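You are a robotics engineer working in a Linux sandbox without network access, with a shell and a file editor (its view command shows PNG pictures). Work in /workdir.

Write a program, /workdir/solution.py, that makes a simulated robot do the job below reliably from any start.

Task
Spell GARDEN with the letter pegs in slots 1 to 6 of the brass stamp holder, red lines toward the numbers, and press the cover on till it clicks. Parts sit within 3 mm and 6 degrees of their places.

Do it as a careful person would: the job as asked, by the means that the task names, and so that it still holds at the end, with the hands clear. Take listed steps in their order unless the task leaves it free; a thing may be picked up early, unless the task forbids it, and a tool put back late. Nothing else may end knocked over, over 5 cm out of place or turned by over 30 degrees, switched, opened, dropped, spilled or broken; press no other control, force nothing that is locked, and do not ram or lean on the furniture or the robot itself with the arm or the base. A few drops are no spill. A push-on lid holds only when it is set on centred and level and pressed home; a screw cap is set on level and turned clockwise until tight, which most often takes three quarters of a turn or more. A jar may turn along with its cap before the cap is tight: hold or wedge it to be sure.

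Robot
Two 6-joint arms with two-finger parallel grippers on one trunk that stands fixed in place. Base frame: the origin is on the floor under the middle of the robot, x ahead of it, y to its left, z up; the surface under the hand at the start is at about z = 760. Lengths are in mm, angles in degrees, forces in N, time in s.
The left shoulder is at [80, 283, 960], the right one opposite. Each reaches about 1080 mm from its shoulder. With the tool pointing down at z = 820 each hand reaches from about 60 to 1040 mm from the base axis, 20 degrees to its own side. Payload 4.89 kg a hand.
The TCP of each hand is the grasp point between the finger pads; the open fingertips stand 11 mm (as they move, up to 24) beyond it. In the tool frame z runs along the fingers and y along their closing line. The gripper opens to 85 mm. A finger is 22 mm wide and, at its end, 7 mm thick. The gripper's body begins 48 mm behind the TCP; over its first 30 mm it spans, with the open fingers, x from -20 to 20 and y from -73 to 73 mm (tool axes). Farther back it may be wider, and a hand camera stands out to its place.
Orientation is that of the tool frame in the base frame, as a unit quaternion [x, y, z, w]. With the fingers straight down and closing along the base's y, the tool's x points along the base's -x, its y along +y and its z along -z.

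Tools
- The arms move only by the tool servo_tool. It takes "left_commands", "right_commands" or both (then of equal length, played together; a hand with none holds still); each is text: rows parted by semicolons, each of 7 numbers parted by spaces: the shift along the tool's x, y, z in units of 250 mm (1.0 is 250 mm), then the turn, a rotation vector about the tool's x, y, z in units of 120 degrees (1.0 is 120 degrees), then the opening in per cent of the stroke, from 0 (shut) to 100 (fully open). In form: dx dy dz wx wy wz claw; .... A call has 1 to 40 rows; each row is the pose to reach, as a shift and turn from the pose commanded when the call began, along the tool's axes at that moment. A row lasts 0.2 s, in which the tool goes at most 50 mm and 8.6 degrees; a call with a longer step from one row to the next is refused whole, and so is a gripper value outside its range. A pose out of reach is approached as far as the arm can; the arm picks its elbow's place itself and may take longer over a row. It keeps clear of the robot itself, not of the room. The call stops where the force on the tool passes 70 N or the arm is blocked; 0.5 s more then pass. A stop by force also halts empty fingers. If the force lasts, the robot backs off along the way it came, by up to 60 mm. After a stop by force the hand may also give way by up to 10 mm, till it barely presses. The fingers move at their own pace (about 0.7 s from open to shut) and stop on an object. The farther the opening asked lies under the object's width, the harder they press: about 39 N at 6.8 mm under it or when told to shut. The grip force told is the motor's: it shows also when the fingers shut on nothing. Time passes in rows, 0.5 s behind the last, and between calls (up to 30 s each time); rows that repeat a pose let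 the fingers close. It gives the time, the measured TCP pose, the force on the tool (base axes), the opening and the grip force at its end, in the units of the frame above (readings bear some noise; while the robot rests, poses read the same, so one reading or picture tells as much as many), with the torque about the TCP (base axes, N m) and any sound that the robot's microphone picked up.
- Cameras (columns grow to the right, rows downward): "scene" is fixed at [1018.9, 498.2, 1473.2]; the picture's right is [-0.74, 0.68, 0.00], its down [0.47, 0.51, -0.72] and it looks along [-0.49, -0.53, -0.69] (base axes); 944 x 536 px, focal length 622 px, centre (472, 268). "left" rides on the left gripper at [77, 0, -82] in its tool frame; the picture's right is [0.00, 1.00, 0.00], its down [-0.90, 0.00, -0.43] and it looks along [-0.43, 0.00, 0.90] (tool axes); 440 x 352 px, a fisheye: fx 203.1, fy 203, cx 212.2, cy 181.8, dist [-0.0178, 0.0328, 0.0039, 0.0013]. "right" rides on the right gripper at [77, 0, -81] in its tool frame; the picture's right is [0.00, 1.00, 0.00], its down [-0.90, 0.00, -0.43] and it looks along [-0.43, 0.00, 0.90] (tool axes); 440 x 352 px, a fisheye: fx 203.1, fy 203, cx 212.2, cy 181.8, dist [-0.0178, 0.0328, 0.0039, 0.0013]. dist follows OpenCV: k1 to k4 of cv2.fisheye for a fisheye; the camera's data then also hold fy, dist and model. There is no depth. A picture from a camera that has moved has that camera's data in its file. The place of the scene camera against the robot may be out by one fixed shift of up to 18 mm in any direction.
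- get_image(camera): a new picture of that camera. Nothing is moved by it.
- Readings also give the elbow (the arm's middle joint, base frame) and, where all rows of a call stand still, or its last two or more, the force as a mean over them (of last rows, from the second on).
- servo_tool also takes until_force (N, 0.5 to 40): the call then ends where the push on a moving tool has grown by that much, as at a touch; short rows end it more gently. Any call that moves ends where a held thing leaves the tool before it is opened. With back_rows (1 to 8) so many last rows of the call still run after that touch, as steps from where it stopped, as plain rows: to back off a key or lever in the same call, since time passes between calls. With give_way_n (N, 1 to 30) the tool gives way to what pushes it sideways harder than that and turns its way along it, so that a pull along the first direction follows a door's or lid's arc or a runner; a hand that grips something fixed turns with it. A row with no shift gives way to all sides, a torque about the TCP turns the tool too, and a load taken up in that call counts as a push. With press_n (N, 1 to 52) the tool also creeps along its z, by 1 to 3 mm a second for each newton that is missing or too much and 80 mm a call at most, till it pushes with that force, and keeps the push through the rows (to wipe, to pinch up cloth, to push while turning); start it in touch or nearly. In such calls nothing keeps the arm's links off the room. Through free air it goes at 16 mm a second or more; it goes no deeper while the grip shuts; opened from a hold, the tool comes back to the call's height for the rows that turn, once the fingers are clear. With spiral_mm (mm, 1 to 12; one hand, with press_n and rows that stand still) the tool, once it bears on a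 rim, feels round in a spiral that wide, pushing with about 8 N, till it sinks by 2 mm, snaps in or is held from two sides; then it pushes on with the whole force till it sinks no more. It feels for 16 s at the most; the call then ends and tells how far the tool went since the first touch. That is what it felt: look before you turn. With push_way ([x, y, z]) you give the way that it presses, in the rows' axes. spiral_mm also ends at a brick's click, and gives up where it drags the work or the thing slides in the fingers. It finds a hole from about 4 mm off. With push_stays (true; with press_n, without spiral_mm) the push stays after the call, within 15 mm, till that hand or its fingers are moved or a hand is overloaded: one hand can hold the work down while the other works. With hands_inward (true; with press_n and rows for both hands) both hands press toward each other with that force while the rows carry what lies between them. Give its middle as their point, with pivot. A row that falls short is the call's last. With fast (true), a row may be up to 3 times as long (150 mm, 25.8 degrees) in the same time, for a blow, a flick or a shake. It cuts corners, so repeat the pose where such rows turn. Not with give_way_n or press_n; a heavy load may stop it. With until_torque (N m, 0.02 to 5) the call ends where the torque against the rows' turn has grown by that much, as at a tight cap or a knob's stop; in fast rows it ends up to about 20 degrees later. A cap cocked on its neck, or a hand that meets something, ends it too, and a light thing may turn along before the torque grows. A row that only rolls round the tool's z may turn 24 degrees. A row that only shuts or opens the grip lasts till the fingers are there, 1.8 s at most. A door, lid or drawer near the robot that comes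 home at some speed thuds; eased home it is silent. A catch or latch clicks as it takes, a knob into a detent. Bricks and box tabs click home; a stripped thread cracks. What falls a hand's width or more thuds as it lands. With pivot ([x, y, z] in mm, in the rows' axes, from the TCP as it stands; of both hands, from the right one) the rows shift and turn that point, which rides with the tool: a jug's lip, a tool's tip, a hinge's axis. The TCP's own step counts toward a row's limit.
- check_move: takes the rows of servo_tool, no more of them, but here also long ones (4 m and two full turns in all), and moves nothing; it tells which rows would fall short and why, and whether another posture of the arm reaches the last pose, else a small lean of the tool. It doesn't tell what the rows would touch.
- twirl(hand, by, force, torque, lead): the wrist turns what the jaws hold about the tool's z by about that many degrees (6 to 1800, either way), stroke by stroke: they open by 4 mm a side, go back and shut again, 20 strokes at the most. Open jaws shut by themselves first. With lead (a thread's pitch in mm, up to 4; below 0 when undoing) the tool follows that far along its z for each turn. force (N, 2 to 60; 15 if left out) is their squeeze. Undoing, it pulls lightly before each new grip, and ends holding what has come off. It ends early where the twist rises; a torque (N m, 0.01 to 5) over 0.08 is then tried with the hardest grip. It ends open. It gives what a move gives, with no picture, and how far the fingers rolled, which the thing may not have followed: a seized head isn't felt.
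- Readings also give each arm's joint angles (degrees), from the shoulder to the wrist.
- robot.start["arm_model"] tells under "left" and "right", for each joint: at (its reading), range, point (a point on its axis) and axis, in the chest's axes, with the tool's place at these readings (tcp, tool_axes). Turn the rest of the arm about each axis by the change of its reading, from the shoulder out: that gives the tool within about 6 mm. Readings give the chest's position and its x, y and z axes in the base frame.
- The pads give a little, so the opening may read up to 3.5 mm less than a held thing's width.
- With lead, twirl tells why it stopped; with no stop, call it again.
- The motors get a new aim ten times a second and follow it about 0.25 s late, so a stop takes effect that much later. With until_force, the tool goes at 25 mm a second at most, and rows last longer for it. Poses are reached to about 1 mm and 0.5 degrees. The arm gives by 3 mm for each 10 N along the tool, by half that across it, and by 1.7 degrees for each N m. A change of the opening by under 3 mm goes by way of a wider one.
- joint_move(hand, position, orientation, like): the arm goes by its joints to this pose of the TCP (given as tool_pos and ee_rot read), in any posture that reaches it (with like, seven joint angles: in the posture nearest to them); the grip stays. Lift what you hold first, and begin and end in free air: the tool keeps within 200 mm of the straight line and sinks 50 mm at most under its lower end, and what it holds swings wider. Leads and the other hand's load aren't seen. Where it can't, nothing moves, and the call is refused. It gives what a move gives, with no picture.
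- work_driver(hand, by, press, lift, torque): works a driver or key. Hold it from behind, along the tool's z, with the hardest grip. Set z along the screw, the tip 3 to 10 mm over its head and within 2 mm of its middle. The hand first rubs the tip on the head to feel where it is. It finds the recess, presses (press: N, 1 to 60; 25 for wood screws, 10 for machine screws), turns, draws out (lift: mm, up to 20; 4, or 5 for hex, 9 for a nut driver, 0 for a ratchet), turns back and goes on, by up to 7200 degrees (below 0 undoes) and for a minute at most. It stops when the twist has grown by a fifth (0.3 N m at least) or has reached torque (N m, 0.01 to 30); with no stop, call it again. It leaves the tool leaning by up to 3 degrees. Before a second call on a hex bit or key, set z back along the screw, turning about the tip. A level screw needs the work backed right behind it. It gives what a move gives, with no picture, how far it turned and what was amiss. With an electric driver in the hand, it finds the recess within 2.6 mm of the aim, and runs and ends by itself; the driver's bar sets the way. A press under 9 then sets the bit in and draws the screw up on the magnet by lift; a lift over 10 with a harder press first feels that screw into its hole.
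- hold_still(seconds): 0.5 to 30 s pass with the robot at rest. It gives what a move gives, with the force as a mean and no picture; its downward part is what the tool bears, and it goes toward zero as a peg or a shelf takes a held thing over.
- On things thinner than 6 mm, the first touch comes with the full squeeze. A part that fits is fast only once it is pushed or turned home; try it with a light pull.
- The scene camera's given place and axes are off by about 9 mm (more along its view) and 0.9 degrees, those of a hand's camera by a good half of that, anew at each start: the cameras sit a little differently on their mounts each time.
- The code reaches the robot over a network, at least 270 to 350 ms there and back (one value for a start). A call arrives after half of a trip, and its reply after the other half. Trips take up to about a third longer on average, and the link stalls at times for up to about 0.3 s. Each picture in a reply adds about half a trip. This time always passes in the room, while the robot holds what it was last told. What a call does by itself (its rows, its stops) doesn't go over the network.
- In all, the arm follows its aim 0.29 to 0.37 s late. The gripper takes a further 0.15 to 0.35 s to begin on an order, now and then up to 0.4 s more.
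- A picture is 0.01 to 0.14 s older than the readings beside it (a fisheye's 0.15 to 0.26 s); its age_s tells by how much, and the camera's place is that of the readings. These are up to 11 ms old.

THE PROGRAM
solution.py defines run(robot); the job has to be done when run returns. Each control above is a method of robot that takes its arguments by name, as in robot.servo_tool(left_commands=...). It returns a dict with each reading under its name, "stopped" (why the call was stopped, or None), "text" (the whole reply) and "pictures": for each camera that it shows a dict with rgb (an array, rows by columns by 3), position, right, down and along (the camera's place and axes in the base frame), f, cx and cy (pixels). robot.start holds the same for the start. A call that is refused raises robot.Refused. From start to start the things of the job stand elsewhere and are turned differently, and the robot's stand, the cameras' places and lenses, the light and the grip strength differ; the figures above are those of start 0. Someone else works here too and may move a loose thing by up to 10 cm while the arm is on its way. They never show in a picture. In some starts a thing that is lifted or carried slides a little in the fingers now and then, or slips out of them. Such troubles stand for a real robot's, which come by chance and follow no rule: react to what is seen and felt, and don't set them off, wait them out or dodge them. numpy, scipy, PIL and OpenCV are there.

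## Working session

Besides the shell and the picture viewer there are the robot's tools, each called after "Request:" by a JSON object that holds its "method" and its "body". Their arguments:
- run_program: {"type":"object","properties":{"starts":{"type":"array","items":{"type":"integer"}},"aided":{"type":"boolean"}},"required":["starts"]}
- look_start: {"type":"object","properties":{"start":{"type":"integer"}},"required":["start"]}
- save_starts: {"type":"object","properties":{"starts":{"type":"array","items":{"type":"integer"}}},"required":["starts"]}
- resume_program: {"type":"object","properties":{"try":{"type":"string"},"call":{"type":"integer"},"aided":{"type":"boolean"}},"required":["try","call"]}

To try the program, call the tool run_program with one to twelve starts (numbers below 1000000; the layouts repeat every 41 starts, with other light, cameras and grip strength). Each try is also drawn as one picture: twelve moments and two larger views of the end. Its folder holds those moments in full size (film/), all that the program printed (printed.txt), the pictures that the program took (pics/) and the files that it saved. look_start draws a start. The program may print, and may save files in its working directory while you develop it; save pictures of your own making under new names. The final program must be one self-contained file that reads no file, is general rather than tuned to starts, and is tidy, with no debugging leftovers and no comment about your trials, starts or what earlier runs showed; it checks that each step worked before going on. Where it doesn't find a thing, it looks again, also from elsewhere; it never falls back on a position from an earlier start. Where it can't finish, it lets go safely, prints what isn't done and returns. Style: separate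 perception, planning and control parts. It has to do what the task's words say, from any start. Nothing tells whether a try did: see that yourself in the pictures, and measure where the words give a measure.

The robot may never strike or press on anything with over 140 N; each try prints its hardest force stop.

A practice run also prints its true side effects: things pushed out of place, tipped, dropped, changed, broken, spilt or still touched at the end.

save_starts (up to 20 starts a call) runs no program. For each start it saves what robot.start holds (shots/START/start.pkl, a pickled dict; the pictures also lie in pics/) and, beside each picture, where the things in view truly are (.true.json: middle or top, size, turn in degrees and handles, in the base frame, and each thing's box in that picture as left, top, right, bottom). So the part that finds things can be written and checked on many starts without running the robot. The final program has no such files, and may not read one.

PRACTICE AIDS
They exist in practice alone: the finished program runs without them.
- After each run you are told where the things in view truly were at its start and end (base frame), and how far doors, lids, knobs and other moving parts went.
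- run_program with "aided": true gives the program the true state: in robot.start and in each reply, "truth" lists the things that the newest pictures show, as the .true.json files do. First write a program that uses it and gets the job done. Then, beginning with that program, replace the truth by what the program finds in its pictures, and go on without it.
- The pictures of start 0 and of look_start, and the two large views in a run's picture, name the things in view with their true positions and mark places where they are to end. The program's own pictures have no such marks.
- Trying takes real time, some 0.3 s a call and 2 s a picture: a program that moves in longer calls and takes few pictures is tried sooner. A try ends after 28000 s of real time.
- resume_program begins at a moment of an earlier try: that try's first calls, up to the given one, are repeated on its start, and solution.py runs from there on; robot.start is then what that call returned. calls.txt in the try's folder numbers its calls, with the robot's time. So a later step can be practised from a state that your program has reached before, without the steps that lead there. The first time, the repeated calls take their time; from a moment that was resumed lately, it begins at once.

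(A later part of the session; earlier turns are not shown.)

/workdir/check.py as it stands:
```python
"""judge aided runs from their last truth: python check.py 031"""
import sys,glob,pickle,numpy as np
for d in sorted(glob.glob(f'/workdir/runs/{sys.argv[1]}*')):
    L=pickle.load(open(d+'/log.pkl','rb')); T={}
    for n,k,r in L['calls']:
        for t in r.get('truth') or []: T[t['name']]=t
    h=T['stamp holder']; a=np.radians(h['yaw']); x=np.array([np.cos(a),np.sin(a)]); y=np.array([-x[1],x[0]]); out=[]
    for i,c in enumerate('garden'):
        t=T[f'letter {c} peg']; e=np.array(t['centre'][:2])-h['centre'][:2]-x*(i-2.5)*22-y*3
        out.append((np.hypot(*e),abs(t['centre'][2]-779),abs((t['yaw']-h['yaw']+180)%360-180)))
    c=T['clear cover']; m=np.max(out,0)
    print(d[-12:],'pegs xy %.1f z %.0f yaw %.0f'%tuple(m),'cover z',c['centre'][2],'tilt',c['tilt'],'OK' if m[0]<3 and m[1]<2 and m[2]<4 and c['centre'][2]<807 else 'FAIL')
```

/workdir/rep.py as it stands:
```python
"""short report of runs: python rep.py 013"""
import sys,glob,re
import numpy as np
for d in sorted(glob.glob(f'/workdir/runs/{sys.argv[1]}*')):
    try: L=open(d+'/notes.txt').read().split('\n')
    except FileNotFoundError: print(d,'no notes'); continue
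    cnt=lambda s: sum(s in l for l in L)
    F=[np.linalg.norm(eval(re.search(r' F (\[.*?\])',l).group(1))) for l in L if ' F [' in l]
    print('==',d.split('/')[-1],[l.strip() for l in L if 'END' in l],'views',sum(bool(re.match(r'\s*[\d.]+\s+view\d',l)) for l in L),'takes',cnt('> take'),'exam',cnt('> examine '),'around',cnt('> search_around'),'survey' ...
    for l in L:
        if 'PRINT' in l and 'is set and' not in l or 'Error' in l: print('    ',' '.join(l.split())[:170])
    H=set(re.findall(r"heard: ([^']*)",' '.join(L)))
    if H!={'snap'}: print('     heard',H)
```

Request:
{"method": "run_program", "body": {"starts": [111,112,113,114,115,116,117,118,119,120,121,122], "aided": true}}

```text
start 111: the program ran to its end; ended at 431 s after 177 calls; force stops 0; side effects: none; picture: runs/031_start111/film.png
truly, at the start (base frame, mm): stamp holder middle [668.0, 4.0, 777.0], turned -78.0 degrees; letter g peg middle [533.0, 228.0, 786.0], turned -126.0 degrees; letter a peg middle [539.0, 107.0, 778.0], turned -59.0 degrees; letter r peg middle [627.0, -191.0, 786.0], turned 24.0 degrees; letter d peg middle [596.0, 331.0, 786.0], turned 49.0 degrees; letter e peg middle [569.0, 295.0, 786.0], turned -150.0 degrees; letter n peg middle [528.0, -279.0, 786.0], turned 41.0 degrees; clear cover middle [698.0, -319.0, 789.0], turned 153.0 degrees; letter b peg middle [559.0, -235.0, 786.0], turned 86.0 degrees; second letter board middle [614.0, -241.0, 764.0], turned -97.0 degrees; letter t peg middle [627.0, 302.0, 786.0], turned -11.0 degrees; letter s peg middle [686.0, 263.0, 786.0], turned 170.0 degrees; first letter board middle [629.0, 270.0, 764.0], turned -95.0 degrees; square acrylic block middle [802.0, -172.0, 770.0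], turned -77.0 degrees; long lettering stamp middle [802.0, -172.0, 764.0], turned 103.0 degrees; ink pad lid middle [864.0, -278.0, 766.0], turned -4.0 degrees
truly, at the end (base frame, mm): stamp holder middle [668.0, 4.0, 777.0], turned -78.0 degrees; letter g peg middle [659.0, 58.0, 779.0], turned -78.0 degrees; letter a peg middle [663.0, 36.0, 779.0], turned -78.0 degrees; letter r peg middle [668.0, 15.0, 779.0], turned -78.0 degrees; letter d peg middle [673.0, -6.0, 779.0], turned -79.0 degrees; letter e peg middle [677.0, -28.0, 779.0], turned -78.0 degrees; letter n peg middle [683.0, -50.0, 779.0], turned -78.0 degrees; clear cover middle [670.0, 4.0, 805.0], turned 102.0 degrees; letter t peg middle [627.0, 302.0, 786.0], turned -11.0 degrees; letter b peg middle [559.0, -235.0, 786.0], turned 86.0 degrees; first letter board middle [629.0, 270.0, 764.0], turned -95.0 degrees; white tag middle [790.0, -610.0, 760.0], turned -96.0 degrees; letter s peg middle [686.0, 263.0, 786.0], turned 170.0 degrees; second letter board middle [614.0, -241.0, 764.0], turned -97.0 degrees
GARDEN is set and the cover has clicked on.

start 112: the program ran to its end; ended at 530 s after 211 calls; force stops 0; side effects: none; picture: runs/031_start112/film.png
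truly, at the start (base frame, mm): stamp holder middle [706.0, 104.0, 777.0], turned -163.0 degrees; letter g peg middle [606.0, 316.0, 786.0], turned -49.0 degrees; letter a peg middle [704.0, 447.0, 773.0], turned -160.0 degrees; letter r peg middle [627.0, -92.0, 786.0], turned 91.0 degrees; letter d peg middle [586.0, 426.0, 773.0], turned 166.0 degrees; letter e peg middle [621.0, 210.0, 786.0], turned 104.0 degrees; letter n peg middle [644.0, -250.0, 786.0], turned 125.0 degrees; clear cover middle [698.0, -180.0, 793.0], turned -91.0 degrees; letter t peg middle [671.0, 325.0, 786.0], turned 5.0 degrees; first letter board middle [682.0, 294.0, 764.0], turned -79.0 degrees; letter b peg middle [598.0, -179.0, 786.0], turned 92.0 degrees; letter s peg middle [740.0, 303.0, 786.0], turned -174.0 degrees; second letter board middle [653.0, -180.0, 764.0], turned -91.0 degrees; square acrylic block middle [852.0, -71.0, 770.0], turned -77.0 degrees
truly, at the end (base frame, mm): stamp holder middle [706.0, 104.0, 777.0], turned -163.0 degrees; letter g peg middle [760.0, 118.0, 779.0], turned -163.0 degrees; letter a peg middle [738.0, 111.0, 779.0], turned -163.0 degrees; letter r peg middle [717.0, 105.0, 779.0], turned -163.0 degrees; letter d peg middle [696.0, 99.0, 779.0], turned -163.0 degrees; letter e peg middle [675.0, 92.0, 779.0], turned -163.0 degrees; letter n peg middle [654.0, 86.0, 779.0], turned -163.0 degrees; clear cover middle [707.0, 102.0, 805.0], turned -163.0 degrees; letter t peg middle [671.0, 325.0, 786.0], turned 5.0 degrees; first letter board middle [682.0, 294.0, 764.0], turned -79.0 degrees; letter s peg middle [740.0, 303.0, 786.0], turned -174.0 degrees; white tag middle [840.0, -510.0, 760.0], turned -96.0 degrees; letter b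 peg middle [598.0, -179.0, 786.0], turned 92.0 degrees; second letter board middle [653.0, -180.0, 764.0], turned -91.0 degrees
set_letter: the left hand lost what it held
GARDEN is set and the cover has clicked on.

start 113: the program ran to its end; ended at 697 s after 272 calls; force stops 0; side effects: none; picture: runs/031_start113/film.png
truly, at the start (base frame, mm): stamp holder middle [698.0, 103.0, 777.0], turned 173.0 degrees; letter g peg middle [659.0, 254.0, 786.0], turned -59.0 degrees; letter a peg middle [795.0, 451.0, 770.0], turned 11.0 degrees; letter r peg middle [743.0, -207.0, 786.0], turned -18.0 degrees; letter d peg middle [624.0, 365.0, 786.0], turned -166.0 degrees; letter e peg middle [670.0, 424.0, 786.0], turned -6.0 degrees; letter n peg middle [700.0, -191.0, 786.0], turned -15.0 degrees; clear cover middle [614.0, -39.0, 789.0], turned 163.0 degrees; letter b peg middle [610.0, -109.0, 786.0], turned 87.0 degrees; letter t peg middle [674.0, 356.0, 786.0], turned 3.0 degrees; second letter board middle [664.0, -115.0, 764.0], turned -96.0 degrees; first letter board middle [683.0, 325.0, 764.0], turned -81.0 degrees; letter s peg middle [741.0, 332.0, 786.0], turned -176.0 degrees
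truly, at the end (base frame, mm): stamp holder middle [698.0, 103.0, 777.0], turned 173.0 degrees; letter g peg middle [753.0, 93.0, 779.0], turned 172.0 degrees; letter a peg middle [730.0, 96.0, 779.0], turned 173.0 degrees; letter r peg middle [709.0, 98.0, 779.0], turned 173.0 degrees; letter d peg middle [687.0, 101.0, 779.0], turned 173.0 degrees; letter e peg middle [665.0, 104.0, 779.0], turned 172.0 degrees; letter n peg middle [643.0, 107.0, 779.0], turned 172.0 degrees; clear cover middle [698.0, 100.0, 805.0], turned 173.0 degrees; letter t peg middle [674.0, 356.0, 786.0], turned 3.0 degrees; first letter board middle [683.0, 325.0, 764.0], turned -81.0 degrees; letter s peg middle [741.0, 332.0, 786.0], turned -176.0 degrees; white tag middle [840.0, -510.0, 760.0], turned -96.0 degrees
truly, parts that move: heat tool switch slides from 0 (shut) to 12 (open) mm: 0 at the start, 0 to 0 on the way, 0 at the end
set_letter: the left hand lost what it held
set_letter: the left hand lost what it held
GARDEN is set and the cover has clicked on.

start 114: the program ran to its end; ended at 533 s after 208 calls; force stops 0; side effects: none; picture: runs/031_start114/film.png
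truly, at the start (base frame, mm): stamp holder middle [694.0, 20.0, 777.0], turned -63.0 degrees; letter g peg middle [600.0, 414.0, 773.0], turned 2.0 degrees; letter a peg middle [597.0, 216.0, 786.0], turned 86.0 degrees; letter r peg middle [699.0, -145.0, 786.0], turned -72.0 degrees; letter d peg middle [764.0, 155.0, 778.0], turned 61.0 degrees; letter e peg middle [794.0, 307.0, 778.0], turned -73.0 degrees; letter n peg middle [657.0, -300.0, 786.0], turned 105.0 degrees; clear cover middle [710.0, -263.0, 789.0], turned -93.0 degrees; letter t peg middle [675.0, 311.0, 786.0], turned -1.0 degrees; first letter board middle [683.0, 280.0, 764.0], turned -85.0 degrees; letter s peg middle [741.0, 283.0, 786.0], turned -180.0 degrees; letter b peg middle [611.0, -211.0, 786.0], turned 87.0 degrees; second letter board middle [665.0, -216.0, 764.0], turned -96.0 degrees
truly, at the end (base frame, mm): stamp holder middle [693.0, 20.0, 777.0], turned -63.0 degrees; letter g peg middle [671.0, 71.0, 779.0], turned -63.0 degrees; letter a peg middle [681.0, 51.0, 779.0], turned -63.0 degrees; letter r peg middle [691.0, 31.0, 779.0], turned -63.0 degrees; letter d peg middle [701.0, 12.0, 779.0], turned -63.0 degrees; letter e peg middle [711.0, -8.0, 779.0], turned -63.0 degrees; letter n peg middle [721.0, -27.0, 779.0], turned -63.0 degrees; clear cover middle [696.0, 22.0, 805.0], turned -63.0 degrees; letter t peg middle [675.0, 311.0, 786.0], turned -1.0 degrees; first letter board middle [683.0, 280.0, 764.0], turned -85.0 degrees; letter b peg middle [611.0, -211.0, 786.0], turned 87.0 degrees; letter s peg middle [741.0, 283.0, 786.0], turned -180.0 degrees; white tag middle [840.0, -560.0, 760.0], turned -96.0 degrees; second letter board middle [665.0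, -216.0, 764.0], turned -96.0 degrees
truly, parts that move: heat tool switch slides from 0 (shut) to 12 (open) mm: 0 at the start, 0 to 0 on the way, 0 at the end
GARDEN is set and the cover has clicked on.

start 115: the program ran to its end; ended at 635 s after 240 calls; force stops 0; side effects: none; picture: runs/031_start115/film.png
truly, at the start (base frame, mm): stamp holder middle [652.0, 79.0, 777.0], turned -33.0 degrees; letter g peg middle [554.0, 249.0, 786.0], turned -10.0 degrees; letter a peg middle [530.0, 346.0, 786.0], turned -177.0 degrees; letter r peg middle [625.0, -301.0, 770.0], turned -102.0 degrees; letter d peg middle [646.0, 403.0, 786.0], turned -1.0 degrees; letter e peg middle [750.0, 361.0, 771.0], turned 180.0 degrees; letter n peg middle [624.0, -50.0, 786.0], turned 172.0 degrees; clear cover middle [570.0, -195.0, 789.0], turned 174.0 degrees; letter b peg middle [575.0, -140.0, 786.0], turned 93.0 degrees; letter t peg middle [614.0, 354.0, 786.0], turned -13.0 degrees; second letter board middle [630.0, -140.0, 764.0], turned -90.0 degrees; first letter board middle [615.0, 321.0, 764.0], turned -97.0 degrees; letter s peg middle [672.0, 312.0, 786.0], turned 168.0 degrees; square acrylic block middle [802.0, -72.0, 770.0], turned -77.0 degrees; long lettering stamp middle [802.0, -72.0, 764.0], turned 103.0 degrees; ink pad lid middle [864.0, -178.0, 766.0], turned -4.0 degrees
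truly, at the end (base frame, mm): stamp holder middle [653.0, 78.0, 777.0], turned -33.0 degrees; letter g peg middle [608.0, 110.0, 779.0], turned -33.0 degrees; letter a peg middle [627.0, 98.0, 779.0], turned -33.0 degrees; letter r peg middle [645.0, 86.0, 779.0], turned -33.0 degrees; letter d peg middle [664.0, 74.0, 779.0], turned -33.0 degrees; letter e peg middle [682.0, 63.0, 779.0], turned -33.0 degrees; letter n peg middle [701.0, 51.0, 779.0], turned -33.0 degrees; clear cover middle [654.0, 80.0, 805.0], turned 147.0 degrees; letter t peg middle [614.0, 354.0, 786.0], turned -13.0 degrees; first letter board middle [615.0, 321.0, 764.0], turned -97.0 degrees; letter s peg middle [672.0, 312.0, 786.0], turned 168.0 degrees; white tag middle [790.0, -510.0, 760.0], turned -96.0 degrees; letter b peg middle [575.0, -140.0, 786.0], turned 93.0 degrees
truly, parts that move: heat tool switch slides from 0 (shut) to 12 (open) mm: 0 at the start, 0 to 0 on the way, 0 at the end
GARDEN is set and the cover has clicked on.

start 116: the program ran to its end; ended at 795 s after 304 calls; force stops 0; side effects: none; picture: runs/031_start116/film.png
truly, at the start (base frame, mm): stamp holder middle [675.0, 147.0, 777.0], turned -83.0 degrees; letter g peg middle [578.0, 276.0, 786.0], turned 108.0 degrees; letter a peg middle [589.0, 343.0, 786.0], turned 131.0 degrees; letter r peg middle [575.0, 6.0, 786.0], turned -97.0 degrees; letter d peg middle [729.0, 457.0, 786.0], turned -160.0 degrees; letter e peg middle [656.0, 287.0, 786.0], turned -179.0 degrees; letter n peg middle [728.0, -118.0, 786.0], turned 146.0 degrees; clear cover middle [568.0, -203.0, 789.0], turned 123.0 degrees; letter t peg middle [626.0, 402.0, 786.0], turned -10.0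 degrees; letter b peg middle [575.0, -90.0, 786.0], turned 93.0 degrees; first letter board middle [629.0, 370.0, 764.0], turned -94.0 degrees; second letter board middle [630.0, -90.0, 764.0], turned -90.0 degrees; letter s peg middle [687.0, 364.0, 786.0], turned 171.0 degrees; square acrylic block middle [802.0, -22.0, 770.0], turned -77.0 degrees; long lettering stamp middle [802.0, -22.0, 764.0], turned 103.0 degrees; ink pad lid middle [864.0, -128.0, 766.0], turned -4.0 degrees
truly, at the end (base frame, mm): stamp holder middle [675.0, 147.0, 777.0], turned -84.0 degrees; letter g peg middle [671.0, 202.0, 779.0], turned -84.0 degrees; letter a peg middle [674.0, 180.0, 779.0], turned -83.0 degrees; letter r peg middle [677.0, 158.0, 779.0], turned -83.0 degrees; letter d peg middle [679.0, 136.0, 779.0], turned -84.0 degrees; letter e peg middle [682.0, 115.0, 779.0], turned -84.0 degrees; letter n peg middle [684.0, 93.0, 779.0], turned -84.0 degrees; clear cover middle [678.0, 147.0, 805.0], turned 96.0 degrees; letter t peg middle [626.0, 402.0, 786.0], turned -10.0 degrees; first letter board middle [629.0, 370.0, 764.0], turned -94.0 degrees; letter s peg middle [687.0, 364.0, 786.0], turned 171.0 degrees; white tag middle [790.0, -460.0, 760.0], turned -96.0 degrees; heat tool switch middle [910.0, -471.0, 820.0], slid to 0.0 (shut 0.0, open 12.0)
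truly, parts that move: heat tool switch slides from 0 (shut) to 12 (open) mm: 0 at the start, 0 to 0 on the way, 0 at the end
set_letter: the peg is not where it was
set_cover: the right hand lost what it held
set_cover: the way into the holder is not free
set_cover: the right hand lost what it held
set_cover: the cover is not as it was seen
GARDEN is set and the cover has clicked on.

start 117: the program ran to its end; ended at 398 s after 166 calls; force stops 0; side effects: none; picture: runs/031_start117/film.png
truly, at the start (base frame, mm): stamp holder middle [625.0, 6.0, 777.0], turned -172.0 degrees; letter g peg middle [519.0, 232.0, 786.0], turned 124.0 degrees; letter a peg middle [529.0, 349.0, 786.0], turned -5.0 degrees; letter r peg middle [607.0, -122.0, 786.0], turned -166.0 degrees; letter d peg middle [703.0, 217.0, 786.0], turned -178.0 degrees; letter e peg middle [568.0, 300.0, 786.0], turned 57.0 degrees; letter n peg middle [533.0, -246.0, 786.0], turned 66.0 degrees; clear cover middle [682.0, -146.0, 789.0], turned 104.0 degrees; letter b peg middle [572.0, -194.0, 786.0], turned 92.0 degrees; second letter board middle [627.0, -195.0, 764.0], turned -91.0 degrees; letter t peg middle [622.0, 349.0, 786.0], turned -14.0 degrees; letter s peg middle [680.0, 307.0, 786.0], turned 167.0 degrees; first letter board middle [623.0, 317.0, 764.0], turned -98.0 degrees; square acrylic block middle [802.0, -122.0, 770.0], turned -77.0 degrees; long lettering stamp middle [802.0, -122.0, 764.0], turned 103.0 degrees; ink pad lid middle [864.0, -228.0, 766.0], turned -4.0 degrees
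truly, at the end (base frame, mm): stamp holder middle [625.0, 6.0, 777.0], turned -172.0 degrees; letter g peg middle [679.0, 11.0, 779.0], turned -172.0 degrees; letter a peg middle [658.0, 7.0, 779.0], turned -172.0 degrees; letter r peg middle [636.0, 5.0, 779.0], turned -172.0 degrees; letter d peg middle [614.0, 2.0, 779.0], turned -172.0 degrees; letter e peg middle [592.0, -1.0, 779.0], turned -172.0 degrees; letter n peg middle [571.0, -5.0, 779.0], turned -173.0 degrees; clear cover middle [625.0, 3.0, 805.0], turned -172.0 degrees; letter t peg middle [622.0, 349.0, 786.0], turned -14.0 degrees; first letter board middle [623.0, 317.0, 764.0], turned -98.0 degrees; letter s peg middle [680.0, 307.0, 786.0], turned 167.0 degrees; white tag middle [790.0, -560.0, 760.0], turned -96.0 degrees; letter b peg middle [572.0, -194.0, 786.0], turned 92.0 degrees; second letter board middle [627.0, -195.0, 764.0], turned -91.0 degrees
truly, parts that move: heat tool switch slides from 0 (shut) to 12 (open) mm: 0 at the start, 0 to 0 on the way, 0 at the end
GARDEN is set and the cover has clicked on.

start 118: the program ran to its end; ended at 441 s after 182 calls; force stops 0; side effects: none; picture: runs/031_start118/film.png
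truly, at the start (base frame, mm): stamp holder middle [630.0, 35.0, 777.0], turned -100.0 degrees; letter g peg middle [713.0, 377.0, 786.0], turned -68.0 degrees; letter a peg middle [568.0, 360.0, 786.0], turned -158.0 degrees; letter r peg middle [603.0, -276.0, 786.0], turned -107.0 degrees; letter d peg middle [637.0, 262.0, 786.0], turned -99.0 degrees; letter e peg middle [697.0, 165.0, 778.0], turned 176.0 degrees; letter n peg middle [624.0, -74.0, 778.0], turned 88.0 degrees; clear cover middle [521.0, -84.0, 785.0], turned 86.0 degrees; letter b peg middle [575.0, -190.0, 786.0], turned 93.0 degrees; letter t peg middle [643.0, 354.0, 786.0], turned -6.0 degrees; second letter board middle [630.0, -190.0, 764.0], turned -90.0 degrees; first letter board middle [648.0, 322.0, 764.0], turned -90.0 degrees; letter s peg middle [706.0, 320.0, 786.0], turned 175.0 degrees; square acrylic block middle [802.0, -122.0, 770.0], turned -77.0 degrees; long lettering stamp middle [802.0, -122.0, 764.0], turned 103.0 degrees
truly, at the end (base frame, mm): stamp holder middle [630.0, 36.0, 777.0], turned -100.0 degrees; letter g peg middle [643.0, 89.0, 779.0], turned -100.0 degrees; letter a peg middle [639.0, 67.0, 779.0], turned -100.0 degrees; letter r peg middle [634.0, 46.0, 779.0], turned -100.0 degrees; letter d peg middle [631.0, 24.0, 779.0], turned -100.0 degrees; letter e peg middle [627.0, 3.0, 779.0], turned -100.0 degrees; letter n peg middle [623.0, -19.0, 779.0], turned -100.0 degrees; clear cover middle [633.0, 35.0, 805.0], turned 80.0 degrees; letter t peg middle [643.0, 354.0, 786.0], turned -6.0 degrees; first letter board middle [648.0, 322.0, 764.0], turned -90.0 degrees; letter s peg middle [706.0, 320.0, 786.0], turned 175.0 degrees; white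 tag middle [790.0, -560.0, 760.0], turned -96.0 degrees; letter b peg middle [575.0, -190.0, 786.0], turned 93.0 degrees; second letter board middle [630.0, -190.0, 764.0], turned -90.0 degrees; heat tool switch middle [910.0, -571.0, 820.0], slid to 0.0 (shut 0.0, open 12.0)
truly, parts that move: heat tool switch slides from 0 (shut) to 12 (open) mm: 0 at the start, 0 to 0 on the way, 0 at the end
GARDEN is set and the cover has clicked on.

start 119: the program ran to its end; ended at 503 s after 204 calls; force stops 0; side effects: none; picture: runs/031_start119/film.png
truly, at the start (base frame, mm): stamp holder middle [692.0, 81.0, 777.0], turned 44.0 degrees; letter g peg middle [687.0, 243.0, 786.0], turned -114.0 degrees; letter a peg middle [616.0, 244.0, 786.0], turned -5.0 degrees; letter r peg middle [634.0, -175.0, 786.0], turned 98.0 degrees; letter d peg middle [765.0, 415.0, 786.0], turned 82.0 degrees; letter e peg middle [580.0, 359.0, 786.0], turned -22.0 degrees; letter n peg middle [569.0, -276.0, 770.0], turned 78.0 degrees; clear cover middle [685.0, -169.0, 793.0], turned 93.0 degrees; letter t peg middle [673.0, 357.0, 786.0], turned -9.0 degrees; letter s peg middle [734.0, 320.0, 786.0], turned 172.0 degrees; first letter board middle [677.0, 325.0, 764.0], turned -93.0 degrees; letter b peg middle [583.0, -144.0, 786.0], turned 94.0 degrees; second letter board middle [638.0, -143.0, 764.0], turned -89.0 degrees; square acrylic block middle [852.0, -72.0, 770.0], turned -77.0 degrees; long lettering stamp middle [852.0, -72.0, 764.0], turned 103.0 degrees; pink ledger card middle [916.0, 133.0, 763.0], turned -82.0 degrees
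truly, at the end (base frame, mm): stamp holder middle [691.0, 81.0, 777.0], turned 44.0 degrees; letter g peg middle [650.0, 45.0, 779.0], turned 44.0 degrees; letter a peg middle [666.0, 60.0, 779.0], turned 45.0 degrees; letter r peg middle [681.0, 75.0, 779.0], turned 45.0 degrees; letter d peg middle [697.0, 91.0, 779.0], turned 45.0 degrees; letter e peg middle [713.0, 106.0, 779.0], turned 45.0 degrees; letter n peg middle [729.0, 122.0, 779.0], turned 45.0 degrees; clear cover middle [689.0, 83.0, 805.0], turned 44.0 degrees; letter t peg middle [673.0, 357.0, 786.0], turned -9.0 degrees; first letter board middle [677.0, 325.0, 764.0], turned -93.0 degrees; letter s peg middle [734.0, 320.0, 786.0], turned 172.0 degrees; white tag middle [840.0, -510.0, 760.0], turned -96.0 degrees; letter b peg middle [583.0, -144.0, 786.0], turned 94.0 degrees
truly, parts that move: heat tool switch slides from 0 (shut) to 12 (open) mm: 0 at the start, 0 to 0 on the way, 0 at the end
GARDEN is set and the cover has clicked on.

start 120: the program ran to its end; ended at 548 s after 218 calls; force stops 0; side effects: none; picture: runs/031_start120/film.png
truly, at the start (base frame, mm): stamp holder middle [698.0, 66.0, 777.0], turned 154.0 degrees; letter g peg middle [625.0, 216.0, 786.0], turned 24.0 degrees; letter a peg middle [760.0, 153.0, 770.0], turned -83.0 degrees; letter r peg middle [596.0, -105.0, 786.0], turned 93.0 degrees; letter d peg middle [596.0, 318.0, 786.0], turned -19.0 degrees; letter e peg middle [676.0, 212.0, 786.0], turned 81.0 degrees; letter n peg middle [829.0, -253.0, 773.0], turned 72.0 degrees; clear cover middle [589.0, -303.0, 789.0], turned 87.0 degrees; letter t peg middle [646.0, 315.0, 786.0], turned 6.0 degrees; letter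 b peg middle [625.0, -190.0, 786.0], turned 93.0 degrees; letter s peg middle [715.0, 295.0, 786.0], turned -173.0 degrees; first letter board middle [658.0, 285.0, 764.0], turned -78.0 degrees; second letter board middle [680.0, -190.0, 764.0], turned -90.0 degrees
truly, at the end (base frame, mm): stamp holder middle [698.0, 66.0, 777.0], turned 154.0 degrees; letter g peg middle [746.0, 39.0, 779.0], turned 154.0 degrees; letter a peg middle [726.0, 49.0, 779.0], turned 154.0 degrees; letter r peg middle [706.0, 58.0, 779.0], turned 154.0 degrees; letter d peg middle [686.0, 68.0, 779.0], turned 154.0 degrees; letter e peg middle [667.0, 77.0, 779.0], turned 154.0 degrees; letter n peg middle [647.0, 87.0, 779.0], turned 154.0 degrees; clear cover middle [697.0, 63.0, 805.0], turned 154.0 degrees; letter t peg middle [646.0, 315.0, 786.0], turned 6.0 degrees; first letter board middle [658.0, 285.0, 764.0], turned -78.0 degrees; letter s peg middle [715.0, 295.0, 786.0], turned -173.0 degrees; white tag middle [840.0, -560.0, 760.0], turned -96.0 degrees; letter b peg middle [625.0, -190.0, 786.0], turned 93.0 degrees; second letter board middle [680.0, -190.0, 764.0], turned -90.0 degrees
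truly, parts that move: heat tool switch slides from 0 (shut) to 12 (open) mm: 0 at the start, 0 to 0 on the way, 0 at the end
GARDEN is set and the cover has clicked on.

start 121: the program ran to its end; ended at 594 s after 231 calls; force stops 0; side effects: none; picture: runs/031_start121/film.png
truly, at the start (base frame, mm): stamp holder middle [690.0, 57.0, 777.0], turned -105.0 degrees; letter g peg middle [587.0, 340.0, 786.0], turned -11.0 degrees; letter a peg middle [749.0, 306.0, 786.0], turned 104.0 degrees; letter r peg middle [681.0, -54.0, 770.0], turned -109.0 degrees; letter d peg middle [785.0, 187.0, 778.0], turned 75.0 degrees; letter e peg middle [684.0, 349.0, 786.0], turned -123.0 degrees; letter n peg middle [693.0, -339.0, 773.0], turned -11.0 degrees; clear cover middle [712.0, -197.0, 793.0], turned -96.0 degrees; letter t peg middle [645.0, 302.0, 786.0], turned -9.0 degrees; letter s peg middle [706.0, 265.0, 786.0], turned 172.0 degrees; first letter board middle [649.0, 270.0, 764.0], turned -93.0 degrees; letter b peg middle [612.0, -187.0, 786.0], turned 87.0 degrees; second letter board middle [667.0, -193.0, 764.0], turned -96.0 degrees
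truly, at the end (base frame, mm): stamp holder middle [689.0, 56.0, 777.0], turned -105.0 degrees; letter g peg middle [706.0, 109.0, 779.0], turned -105.0 degrees; letter a peg middle [701.0, 87.0, 779.0], turned -105.0 degrees; letter r peg middle [695.0, 66.0, 779.0], turned -105.0 degrees; letter d peg middle [689.0, 45.0, 779.0], turned -105.0 degrees; letter e peg middle [684.0, 23.0, 779.0], turned -105.0 degrees; letter n peg middle [678.0, 2.0, 779.0], turned -106.0 degrees; clear cover middle [692.0, 56.0, 805.0], turned -105.0 degrees; letter t peg middle [645.0, 302.0, 786.0], turned -9.0 degrees; first letter board middle [649.0, 270.0, 764.0], turned -93.0 degrees; letter s peg middle [706.0, 265.0, 786.0], turned 172.0 degrees; white tag middle [840.0, -560.0, 760.0], turned -96.0 degrees; letter b peg middle [612.0, -187.0, 786.0], turned 87.0 degrees; second letter board middle [667.0, -193.0, 764.0], turned -96.0 degrees
truly, parts that move: heat tool switch slides from 0 (shut) to 12 (open) mm: 0 at the start, 0 to 0 on the way, 0 at the end
GARDEN is set and the cover has clicked on.

start 122: the program ran to its end; ended at 779 s after 291 calls; force stops 0; side effects: none; picture: runs/031_start122/film.png
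truly, at the start (base frame, mm): stamp holder middle [657.0, -6.0, 777.0], turned -58.0 degrees; letter g peg middle [729.0, 292.0, 786.0], turned 55.0 degrees; letter a peg middle [581.0, 288.0, 786.0], turned 101.0 degrees; letter r peg middle [594.0, -386.0, 770.0], turned -99.0 degrees; letter d peg middle [638.0, 145.0, 786.0], turned 139.0 degrees; letter e peg middle [741.0, 204.0, 770.0], turned -179.0 degrees; letter n peg middle [752.0, -305.0, 770.0], turned -11.0 degrees; clear cover middle [630.0, -264.0, 793.0], turned 88.0 degrees; letter t peg middle [622.0, 255.0, 786.0], turned -20.0 degrees; letter s peg middle [675.0, 207.0, 786.0], turned 161.0 degrees; letter b peg middle [552.0, -230.0, 786.0], turned 89.0 degrees; first letter board middle [619.0, 223.0, 764.0], turned -104.0 degrees; second letter board middle [607.0, -234.0, 764.0], turned -94.0 degrees; square acrylic block middle [802.0, -172.0, 770.0], turned -77.0 degrees
truly, at the end (base frame, mm): stamp holder middle [656.0, -6.0, 777.0], turned -57.0 degrees; letter g peg middle [629.0, 41.0, 779.0], turned -57.0 degrees; letter a peg middle [641.0, 23.0, 779.0], turned -57.0 degrees; letter r peg middle [653.0, 4.0, 779.0], turned -57.0 degrees; letter d peg middle [664.0, -14.0, 779.0], turned -58.0 degrees; letter e peg middle [676.0, -33.0, 779.0], turned -57.0 degrees; letter n peg middle [688.0, -51.0, 779.0], turned -57.0 degrees; clear cover middle [658.0, -5.0, 805.0], turned 123.0 degrees; letter t peg middle [622.0, 255.0, 786.0], turned -20.0 degrees; letter b peg middle [552.0, -230.0, 786.0], turned 89.0 degrees; white tag middle [790.0, -610.0, 760.0], turned -96.0 degrees; second letter board middle [607.0, -234.0, 764.0], turned -94.0 degrees; first letter board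 middle [619.0, 223.0, 764.0], turned -104.0 degrees; letter s peg middle [675.0, 207.0, 786.0], turned 161.0 degrees; heat tool switch middle [910.0, -621.0, 820.0], slid to 0.0 (shut 0.0, open 12.0)
truly, parts that move: heat tool switch slides from 0 (shut) to 12 (open) mm: 0 at the start, 0 to 0 on the way, 0 at the end
set_letter: the right hand lost what it held
GARDEN is set and the cover has clicked on.
```

```bash
cd /workdir && python check.py 031 && python rep.py 031; awk '/> set_cover/{f=1} f' runs/031_start116/notes.txt | grep -vE "letter . peg|letters_seated" | cut -c1-185 | head -130
```

```text
031_start111 pegs xy 1.4 z 0 yaw 1 cover z 805.0 tilt 0 OK
031_start112 pegs xy 1.1 z 0 yaw 0 cover z 805.0 tilt 0 OK
031_start113 pegs xy 0.8 z 0 yaw 1 cover z 805.0 tilt 0 OK
031_start114 pegs xy 0.7 z 0 yaw 0 cover z 805.0 tilt 0 OK
031_start115 pegs xy 0.7 z 0 yaw 0 cover z 805.0 tilt 0 OK
031_start116 pegs xy 1.2 z 0 yaw 1 cover z 805.0 tilt 0 OK
031_start117 pegs xy 0.9 z 0 yaw 1 cover z 805.0 tilt 0 OK
031_start118 pegs xy 1.0 z 0 yaw 0 cover z 805.0 tilt 0 OK
031_start119 pegs xy 0.9 z 0 yaw 1 cover z 805.0 tilt 0 OK
031_start120 pegs xy 0.8 z 0 yaw 0 cover z 805.0 tilt 0 OK
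031_start121 pegs xy 0.7 z 0 yaw 1 cover z 805.0 tilt 0 OK
031_start122 pegs xy 1.1 z 0 yaw 1 cover z 805.0 tilt 0 OK
== 031_start111 ['431.0  END real 457 cpu 46'] views 58 takes 8 exam 0 around 0 survey 0 spiral 0 maxF 7
== 031_start112 ['530.3  END real 585 cpu 54'] views 69 takes 10 exam 2 around 1 survey 0 spiral 0 maxF 17
     241.8 PRINT set_letter: the left hand lost what it held
== 031_start113 ['696.4  END real 757 cpu 89'] views 88 takes 12 exam 4 around 2 survey 1 spiral 1 maxF 8
     296.8 PRINT set_letter: the left hand lost what it held
     447.8 PRINT set_letter: the left hand lost what it held
== 031_start114 ['532.4  END real 581 cpu 48'] views 70 takes 8 exam 4 around 0 survey 0 spiral 1 maxF 8
== 031_start115 ['635.0  END real 682 cpu 51'] views 78 takes 10 exam 6 around 0 survey 0 spiral 4 maxF 9
== 031_start116 ['794.8  END real 865 cpu 108'] views 105 takes 11 exam 0 around 4 survey 0 spiral 3 maxF 7
     177.5 PRINT set_letter: the peg is not where it was
     387.5 PRINT set_cover: the right hand lost what it held
     536.7 PRINT set_cover: the way into the holder is not free
     549.6 PRINT set_cover: the right hand lost what it held
     619.3 PRINT set_cover: the cover is not as it was seen
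== 031_start117 ['398.1  END real 365 cpu 42'] views 57 takes 7 exam 0 around 0 survey 0 spiral 0 maxF 6
== 031_start118 ['441.3  END real 536 cpu 49'] views 61 takes 8 exam 1 around 0 survey 0 spiral 1 maxF 4
== 031_start119 ['502.6  END real 574 cpu 55'] views 67 takes 8 exam 3 around 0 survey 0 spiral 0 maxF 6
== 031_start120 ['548.0  END real 594 cpu 47'] views 68 takes 10 exam 3 around 0 survey 0 spiral 0 maxF 7
== 031_start121 ['594.0  END real 570 cpu 56'] views 75 takes 10 exam 5 around 0 survey 0 spiral 0 maxF 6
== 031_start122 ['778.5  END real 748 cpu 57'] views 85 takes 13 exam 8 around 1 survey 0 spiral 0 maxF 6
     552.4 PRINT set_letter: the right hand lost what it held
 342.9  > set_cover []
 342.9   > examine_cover []
 347.6    view54 right set_cover/examine_cover/look [ 595.6 -207.   864.2]
 351.9    view55 right set_cover/examine_cover/look [ 555.4 -204.7  885.8]
 355.8    view56 right set_cover/examine_cover/look [ 621.1 -163.9  845.3]
 360.9    view57 right set_cover/examine_cover/look [ 566.7 -174.6  865.5]
 360.9    < find_cover <[ 568.46 -203.2   787.52] yaw 123.2 z[ 0.03 -0.04  1.  ]> cpu 7.0
 360.9   > pick_cover [Pickup(right w24 open 36 cost 2.0 <[ 0.    0.   31.13] yaw -90.0 z[ 0.  0. -1.]>)]
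 377.8    view58 right persist/set_cover/pick_cover [ 570.6 -203.5  842.6]
 377.8    > take [right <[ 568.76 -204.22  818.53] yaw 33.2 z[-0.03  0.04 -1.  ]>]
 381.1       . right 9 {'until_force': 4} [ 569.1 -204.   820. ] err [0.34 0.22 1.47] F [0.6, -0.6, -0.3] M [-0.02, -0.03, 0.0] w 39.8 0.0 []
 382.9       . right 1 {} [ 569.  -204.1  820. ] err [0.07 0.01 0.74] F [-0.6, -0.3, -0.2] M [-0.02, -0.02, -0.01] w 23.6 39.7 []
 382.9   < pick_cover right cpu 0.1
 382.9   > press_on [right <[ 0.  0. 24.] yaw 180.0 z[0. 0. 1.]>]
 382.9    > fit_in [right <[ 0.  0. 24.] yaw 180.0 z[0. 0. 1.]> 15.00 5.00]
 386.0         TRUE clear cover [569.0, -199.0, 785.0] yaw 134.0 tilt 0 [760.0, 810.0]
 387.5       . right 1 {} [ 578.7 -175.3  881.9] err [ 0.4 -0.8  0. ] F [0.2, -0.1, -0.4] M [0.01, 0.0, -0.03] w 24.0 0.1 []
 387.5  PRINT set_cover: the right hand lost what it held
 387.5  > search_around [[ 578.7 -175.3  881.9]]
 391.9   view59 right search_around/overviews/look [ 569.9 -230.5  923.3]
 394.4   view60 right search_around/overviews/look [ 692.2 -171.4  921.1]
 397.1   view61 right search_around/overviews/look [ 571.2 -109.   923. ]
 397.1   < find_holder <[675.38 111.54 779.9 ] yaw 96.3 z[0. 0. 1.]> cpu 0.2
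 397.1   < find_cover <[ 568.85 -198.98  782.79] yaw 134.1 z[ 0. -0.  1.]> cpu 5.4
 397.1   < find_pegs [Peg(B mid [574.87 -89.65 786.71] yaw 94.4 z[0. 0. 1.] like 0.97 ev 1.26)] cpu 0.4
 397.1  > set_cover []
 397.1   > examine_cover []
 406.1    view62 right set_cover/examine_cover/look [ 596.6 -197.5  859.5]
 410.8    view63 right set_cover/examine_cover/look [ 557.1 -204.   882.8]
 415.1    view64 right set_cover/examine_cover/look [ 612.2 -151.   841.2]
 420.2    view65 right set_cover/examine_cover/look [ 558.9 -170.3  862.2]
 420.2    < find_cover <[ 568.77 -199.11  783.13] yaw 134.1 z[ 0. -0.  1.]> cpu 6.7
 420.2   > pick_cover [Pickup(right w24 open 36 cost 1.9 <[ 0.    0.   31.13] yaw -90.0 z[ 0.  0. -1.]>)]
 436.6    view66 right persist/set_cover/pick_cover [ 568.  -198.1  841.4]
 436.6    > take [right <[ 568.31 -199.06  814.33] yaw 44.3 z[ 0. -0. -1.]>]
 440.1       . right 10 {'until_force': 4} [ 568.5 -198.5  814.5] err [0.19 0.56 0.17] F [-0.1, -0.4, -0.3] M [0.02, 0.02, -0.04] w 40.5 0.1 []
 441.9       . right 1 {} [ 568.4 -198.5  814.5] err [-0.    0.28  0.09] F [-0.4, -0.4, -0.7] M [-0.01, -0.03, 0.0] w 23.6 40.2 []
 441.9   < pick_cover right cpu 0.1
 441.9   > press_on [right <[ 0.  0. 24.] yaw 0.0 z[0. 0. 1.]>]
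 441.9    > fit_in [right <[ 0.  0. 24.] yaw 0.0 z[0. 0. 1.]> 15.00 5.00]
 447.1         TRUE clear cover [611.0, -79.0, 856.0] yaw -102.0 tilt 1 [830.0, 882.0]
 452.3         TRUE clear cover [667.0, 86.0, 861.0] yaw 72.0 tilt 0 [835.0, 886.0]
 454.2         TRUE clear cover [675.0, 111.0, 861.0] yaw 96.0 tilt 0 [836.0, 887.0]
 454.2     view67 right fit_in/sight/measure_load [674.9 111.4 891.1]
 454.2     < find_held_cover <[674.54 112.13 859.61] yaw 96.6 z[-0.    0.01  1.  ]> cpu 0.2
 454.2     < track_holder <[676.85 108.84 779.9 ] yaw 96.6 z[0. 0. 1.]> cpu 0.0
 457.9         TRUE clear cover [678.0, 107.0, 828.0] yaw 99.0 tilt 0 [802.0, 853.0]
 457.9       . right 10 {'until_force': 4} [678. 107. 855.] err [ 0.7  -0.8  -0.38] F [-0.2, -0.5, -1.2] M [-0.01, 0.02, 0.03] w 23.6 39.9 []
 457.9     view68 right fit_in/sight/measure_load [678. 107. 855.]
 457.9     < find_held_cover <[677.36 107.78 825.82] yaw 99.0 z[0.   0.01 1.  ]> cpu 0.1
 457.9     < track_holder <[677.26 107.85 779.9 ] yaw 96.8 z[0. 0. 1.]> cpu 0.0
 460.6         TRUE clear cover [679.0, 107.0, 823.0] yaw 97.0 tilt 1 [797.0, 849.0]
 460.6       . right 5 {'until_force': 4} [679.3 106.8 850.8] err [ 1.47 -0.07 -0.28] F [0.8, 0.4, -0.2] M [-0.02, 0.02, 0.02] w 23.6 39.3 []
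 463.1         TRUE clear cover [677.0, 108.0, 820.0] yaw 97.0 tilt 3 [790.0, 849.0]
 463.1       . right 11 {'until_force': 8} [677.6 106.7 846.5] err [-0.23 -0.17 17.42] F [0.3, -0.3, -1.0] M [0.02, -0.03, 0.0] w 24.0 39.8 ['stopped in row 8 (right hand): the force on
 472.1         TRUE clear cover [678.0, 112.0, 814.0] yaw 99.0 tilt 7 [778.0, 850.0]
 472.1       . right 3 {'press_n': 10, 'spiral_mm': 4} [678.6 109.7 840.2] err [ 0.77  2.83 -6.3 ] F [-0.1, 0.3, -0.2] M [0.06, 0.0, 0.06] w 24.3 39.6 ['the right tool went since the fi
 472.1     view69 right press_on/fit_in/measure_load [678.6 109.7 840.2]
 472.1     < find_held_cover <[677.78 112.96 812.14] yaw 99.7 z[ 0.01 -0.11  0.99]> cpu 0.2
 476.0         TRUE clear cover [678.0, 108.0, 826.0] yaw 97.0 tilt 1 [799.0, 853.0]
 476.0       . right 11 {'until_force': 12} [678.4 108.  852.3] err [0.58 0.23 0.14] F [0.3, -0.1, -0.2] M [0.01, -0.01, 0.02] w 24.3 39.4 []
 478.4         TRUE clear cover [679.0, 107.0, 862.0] yaw 98.0 tilt 1 [835.0, 889.0]
 478.4     view70 right fit_in/sight/measure_load [678.9 106.9 888. ]
 478.4     < find_held_cover <[678.4  107.28 859.83] yaw 98.1 z[ 0.   -0.01  1.  ]> cpu 0.2
 478.4     < track_holder <[677.07 109.18 779.9 ] yaw 96.8 z[0. 0. 1.]> cpu 0.0
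 482.1         TRUE clear cover [677.0, 109.0, 825.0] yaw 97.0 tilt 1 [799.0, 851.0]
 482.1       . right 10 {'until_force': 4} [677.2 109.4 851.3] err [-0.32  0.34 -0.78] F [-0.8, -0.5, 0.0] M [0.02, -0.01, 0.01] w 24.3 40.2 []
 482.1     view71 right fit_in/sight/measure_load [677.2 109.4 851.3]
 482.1     < find_held_cover <[676.59 109.47 823.13] yaw 97.5 z[-0. -0.  1.]> cpu 0.2
 482.1     < track_holder <[676.77 108.96 779.9 ] yaw 96.8 z[0. 0. 1.]> cpu 0.0
 484.1         TRUE clear cover [678.0, 108.0, 824.0] yaw 97.0 tilt 1 [797.0, 850.0]
 484.1       . right 2 {'until_force': 4} [677.7 108.8 849.8] err [ 0.3  -0.1  -0.27] F [0.3, -0.9, -1.1] M [-0.04, -0.01, -0.02] w 24.3 40.5 []
 486.4         TRUE clear cover [677.0, 109.0, 821.0] yaw 98.0 tilt 1 [794.0, 848.0]
 486.4       . right 11 {'until_force': 8} [677.3 109.  847.6] err [-0.1   0.1  19.53] F [-0.6, 0.1, 1.1] M [0.12, 0.03, 0.04] w 24.3 39.5 ['stopped in row 7 (right hand): the force on 
 495.9         TRUE clear cover [675.0, 111.0, 816.0] yaw 99.0 tilt 5 [783.0, 849.0]
 495.9       . right 3 {'press_n': 10, 'spiral_mm': 4} [676.3 109.7 841.7] err [-1.1  0.8 -5.9] F [0.9, -0.2, 0.3] M [0.03, -0.02, 0.02] w 24.3 39.9 ['the right tool went since the firs
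 495.9     view72 right press_on/fit_in/measure_load [676.3 109.7 841.7]
 495.9     < find_held_cover <[675.1  111.53 814.11] yaw 99.3 z[ 0.02 -0.08  1.  ]> cpu 0.1
 499.1         TRUE clear cover [677.0, 108.0, 827.0] yaw 98.0 tilt 1 [801.0, 852.0]
 499.1       . right 8 {'until_force': 12} [677.  109.6 852.5] err [-0.54  0.18  0.93] F [0.2, 0.8, 0.1] M [0.03, -0.02, 0.01] w 24.3 40.1 []
 501.5         TRUE clear cover [679.0, 108.0, 860.0] yaw 96.0 tilt 1 [834.0, 885.0]
 501.5     view73 right fit_in/sight/measure_load [679.2 109.1 885.3]
 501.5     < find_held_cover <[678.52 108.73 857.7 ] yaw 96.3 z[0. 0. 1.]> cpu 0.1
 501.5     < track_holder <[676.92 109.42 779.9 ] yaw 96.9 z[0. 0. 1.]> cpu 0.0
 505.1         TRUE clear cover [677.0, 109.0, 826.0] yaw 96.0 tilt 1 [800.0, 851.0]
 505.1       . right 10 {'until_force': 4} [677.2 110.4 851.4] err [-0.32  0.71 -0.11] F [-0.5, 1.2, -0.2] M [0.02, -0.01, -0.05] w 24.3 39.9 []
 505.1     view74 right fit_in/sight/measure_load [677.2 110.4 851.4]
 505.1     < find_held_cover <[676.4  109.95 823.78] yaw 96.2 z[0. 0. 1.]> cpu 0.1
 505.1     < track_holder <[676.7  110.19 779.9 ] yaw 96.8 z[0. 0. 1.]> cpu 0.0
 507.2         TRUE clear cover [678.0, 110.0, 825.0] yaw 96.0 tilt 1 [799.0, 850.0]
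 507.2       . right 2 {'until_force': 4} [677.9 110.9 850. ] err [0.43 0.37 0.47] F [0.5, -0.4, -1.6] M [0.0, -0.01, 0.0] w 24.3 40.3 []
 509.5         TRUE clear cover [677.0, 110.0, 821.0] yaw 96.0 tilt 2 [793.0, 849.0]
 509.5       . right 11 {'until_force': 8} [677.7 110.3 846.5] err [ 0.23 -0.23 18.97] F [0.7, -0.7, -0.7] M [-0.01, 0.01, 0.02] w 24.3 40.5 ['stopped in row 7 (right hand): the force o
 527.0         TRUE clear cover [680.0, 107.0, 819.0] yaw 96.0 tilt 3 [789.0, 849.0]
 527.0       . right 3 {'press_n': 10, 'spiral_mm': 4} [680.  106.8 844.8] err [ 2.53 -3.73 -1.7 ] F [0.1, 1.8, 6.9] M [0.62, -0.01, -0.11] w 24.9 40.1 ['the right tool went since the f
 527.0     view75 right press_on/fit_in/measure_load [680.  106.8 844.8]
 527.0     < find_held_cover <[679.18 107.24 817.2 ] yaw 96.4 z[-0.   -0.04  1.  ]> cpu 0.1
 530.5         TRUE clear cover [677.0, 107.0, 822.0] yaw 96.0 tilt 1 [797.0, 848.0]
 530.5       . right 9 {'until_force': 12} [677.  108.8 847.8] err [-0.62 -2.15 -3.7 ] F [1.3, 0.9, 3.6] M [0.39, -0.05, -0.1] w 24.9 39.7 []
 532.9         TRUE clear cover [677.0, 108.0, 856.0] yaw 97.0 tilt 1 [830.0, 882.0]
 532.9     view76 right fit_in/sight/measure_load [677.6 110.2 881.6]
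 532.9     < find_held_cover <[676.95 109.16 854.08] yaw 96.8 z[0.   0.02 1.  ]> cpu 0.2
 532.9     < track_holder <[677.15 109.08 779.9 ] yaw 96.9 z[0. 0. 1.]> cpu 0.0
 536.7         TRUE clear cover [677.0, 106.0, 829.0] yaw 97.0 tilt 4 [798.0, 860.0]
 536.7       . right 10 {'until_force': 4} [677.  109.  853.6] err [-0.67 -0.55  2.15] F [0.3, -1.1, 0.6] M [0.06, 0.02, -0.03] w 23.8 39.4 ['stopped in row 10 (right hand): the force o
 536.7  PRINT set_cover: the way into the holder is not free
 536.7  > put_down [right]
 539.3       TRUE clear cover [598.0, 134.0, 857.0] yaw 97.0 tilt 4 [826.0, 888.0]
 544.9       TRUE clear cover [599.0, 136.0, 791.0] yaw 97.0 tilt 4 [760.0, 821.0]
 544.9     . right 23 {'until_force': 3} [599.9 134.9 815.6] err [-1.18 -0.89  0.21] F [1.6, -0.3, 1.7] M [-0.13, -0.07, 0.05] w 23.8 39.2 []
 548.0       TRUE clear cover [625.0, 137.0, 777.0] yaw 101.0 tilt 99 [756.0, 797.0]
 549.6     . right 1 {} [600.7 136.9 882.6] err [0.1 0.  1. ] F [-0.2, 0.3, -0.1] M [-0.03, -0.01, 0.02] w 24.1 0.0 []
 549.6  PRINT set_cover: the right hand lost what it held
 549.6  > search_around [[600.7 136.9 882.6]]
 559.7   view77 left search_around/overviews/look [593.8  69.  925.4]
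 562.4   view78 left search_around/overviews/look [716.9 136.4 925.5]
 564.9   view79 left search_around/overviews/look [595.5 193.5 924.9]
 564.9   < find_holder <[678.01 147.51 779.9 ] yaw -83.3 z[0. 0. 1.]> cpu 0.2
 564.9   < find_cover <[623.65 136.8  776.37] yaw 100.8 z[ 0.96  0.18 -0.2 ]> cpu 4.6
 564.9   < find_pegs [] cpu 2.3
 564.9  > search_around [[677.15 109.08 779.9 ]]
 574.7   view80 left search_around/overviews/look [668.2  43.3 920.5]
 577.4   view81 left search_around/overviews/look [791.6 102.3 924.6]
 579.9   view82 left search_around/overviews/look [671.4 164.8 922.3]
 579.9   < find_holder <[678.45 148.13 779.9 ] yaw -83.3 z[0. 0. 1.]> cpu 0.2
 579.9   < find_pegs [] cpu 4.4
 579.9  > set_cover []
 579.9   > examine_cover []
 588.1    view83 left set_cover/examine_cover/look [647.7 115.1 854.9]
 592.8    view84 left set_cover/examine_cover/look [615.2 131.  875.1]
```

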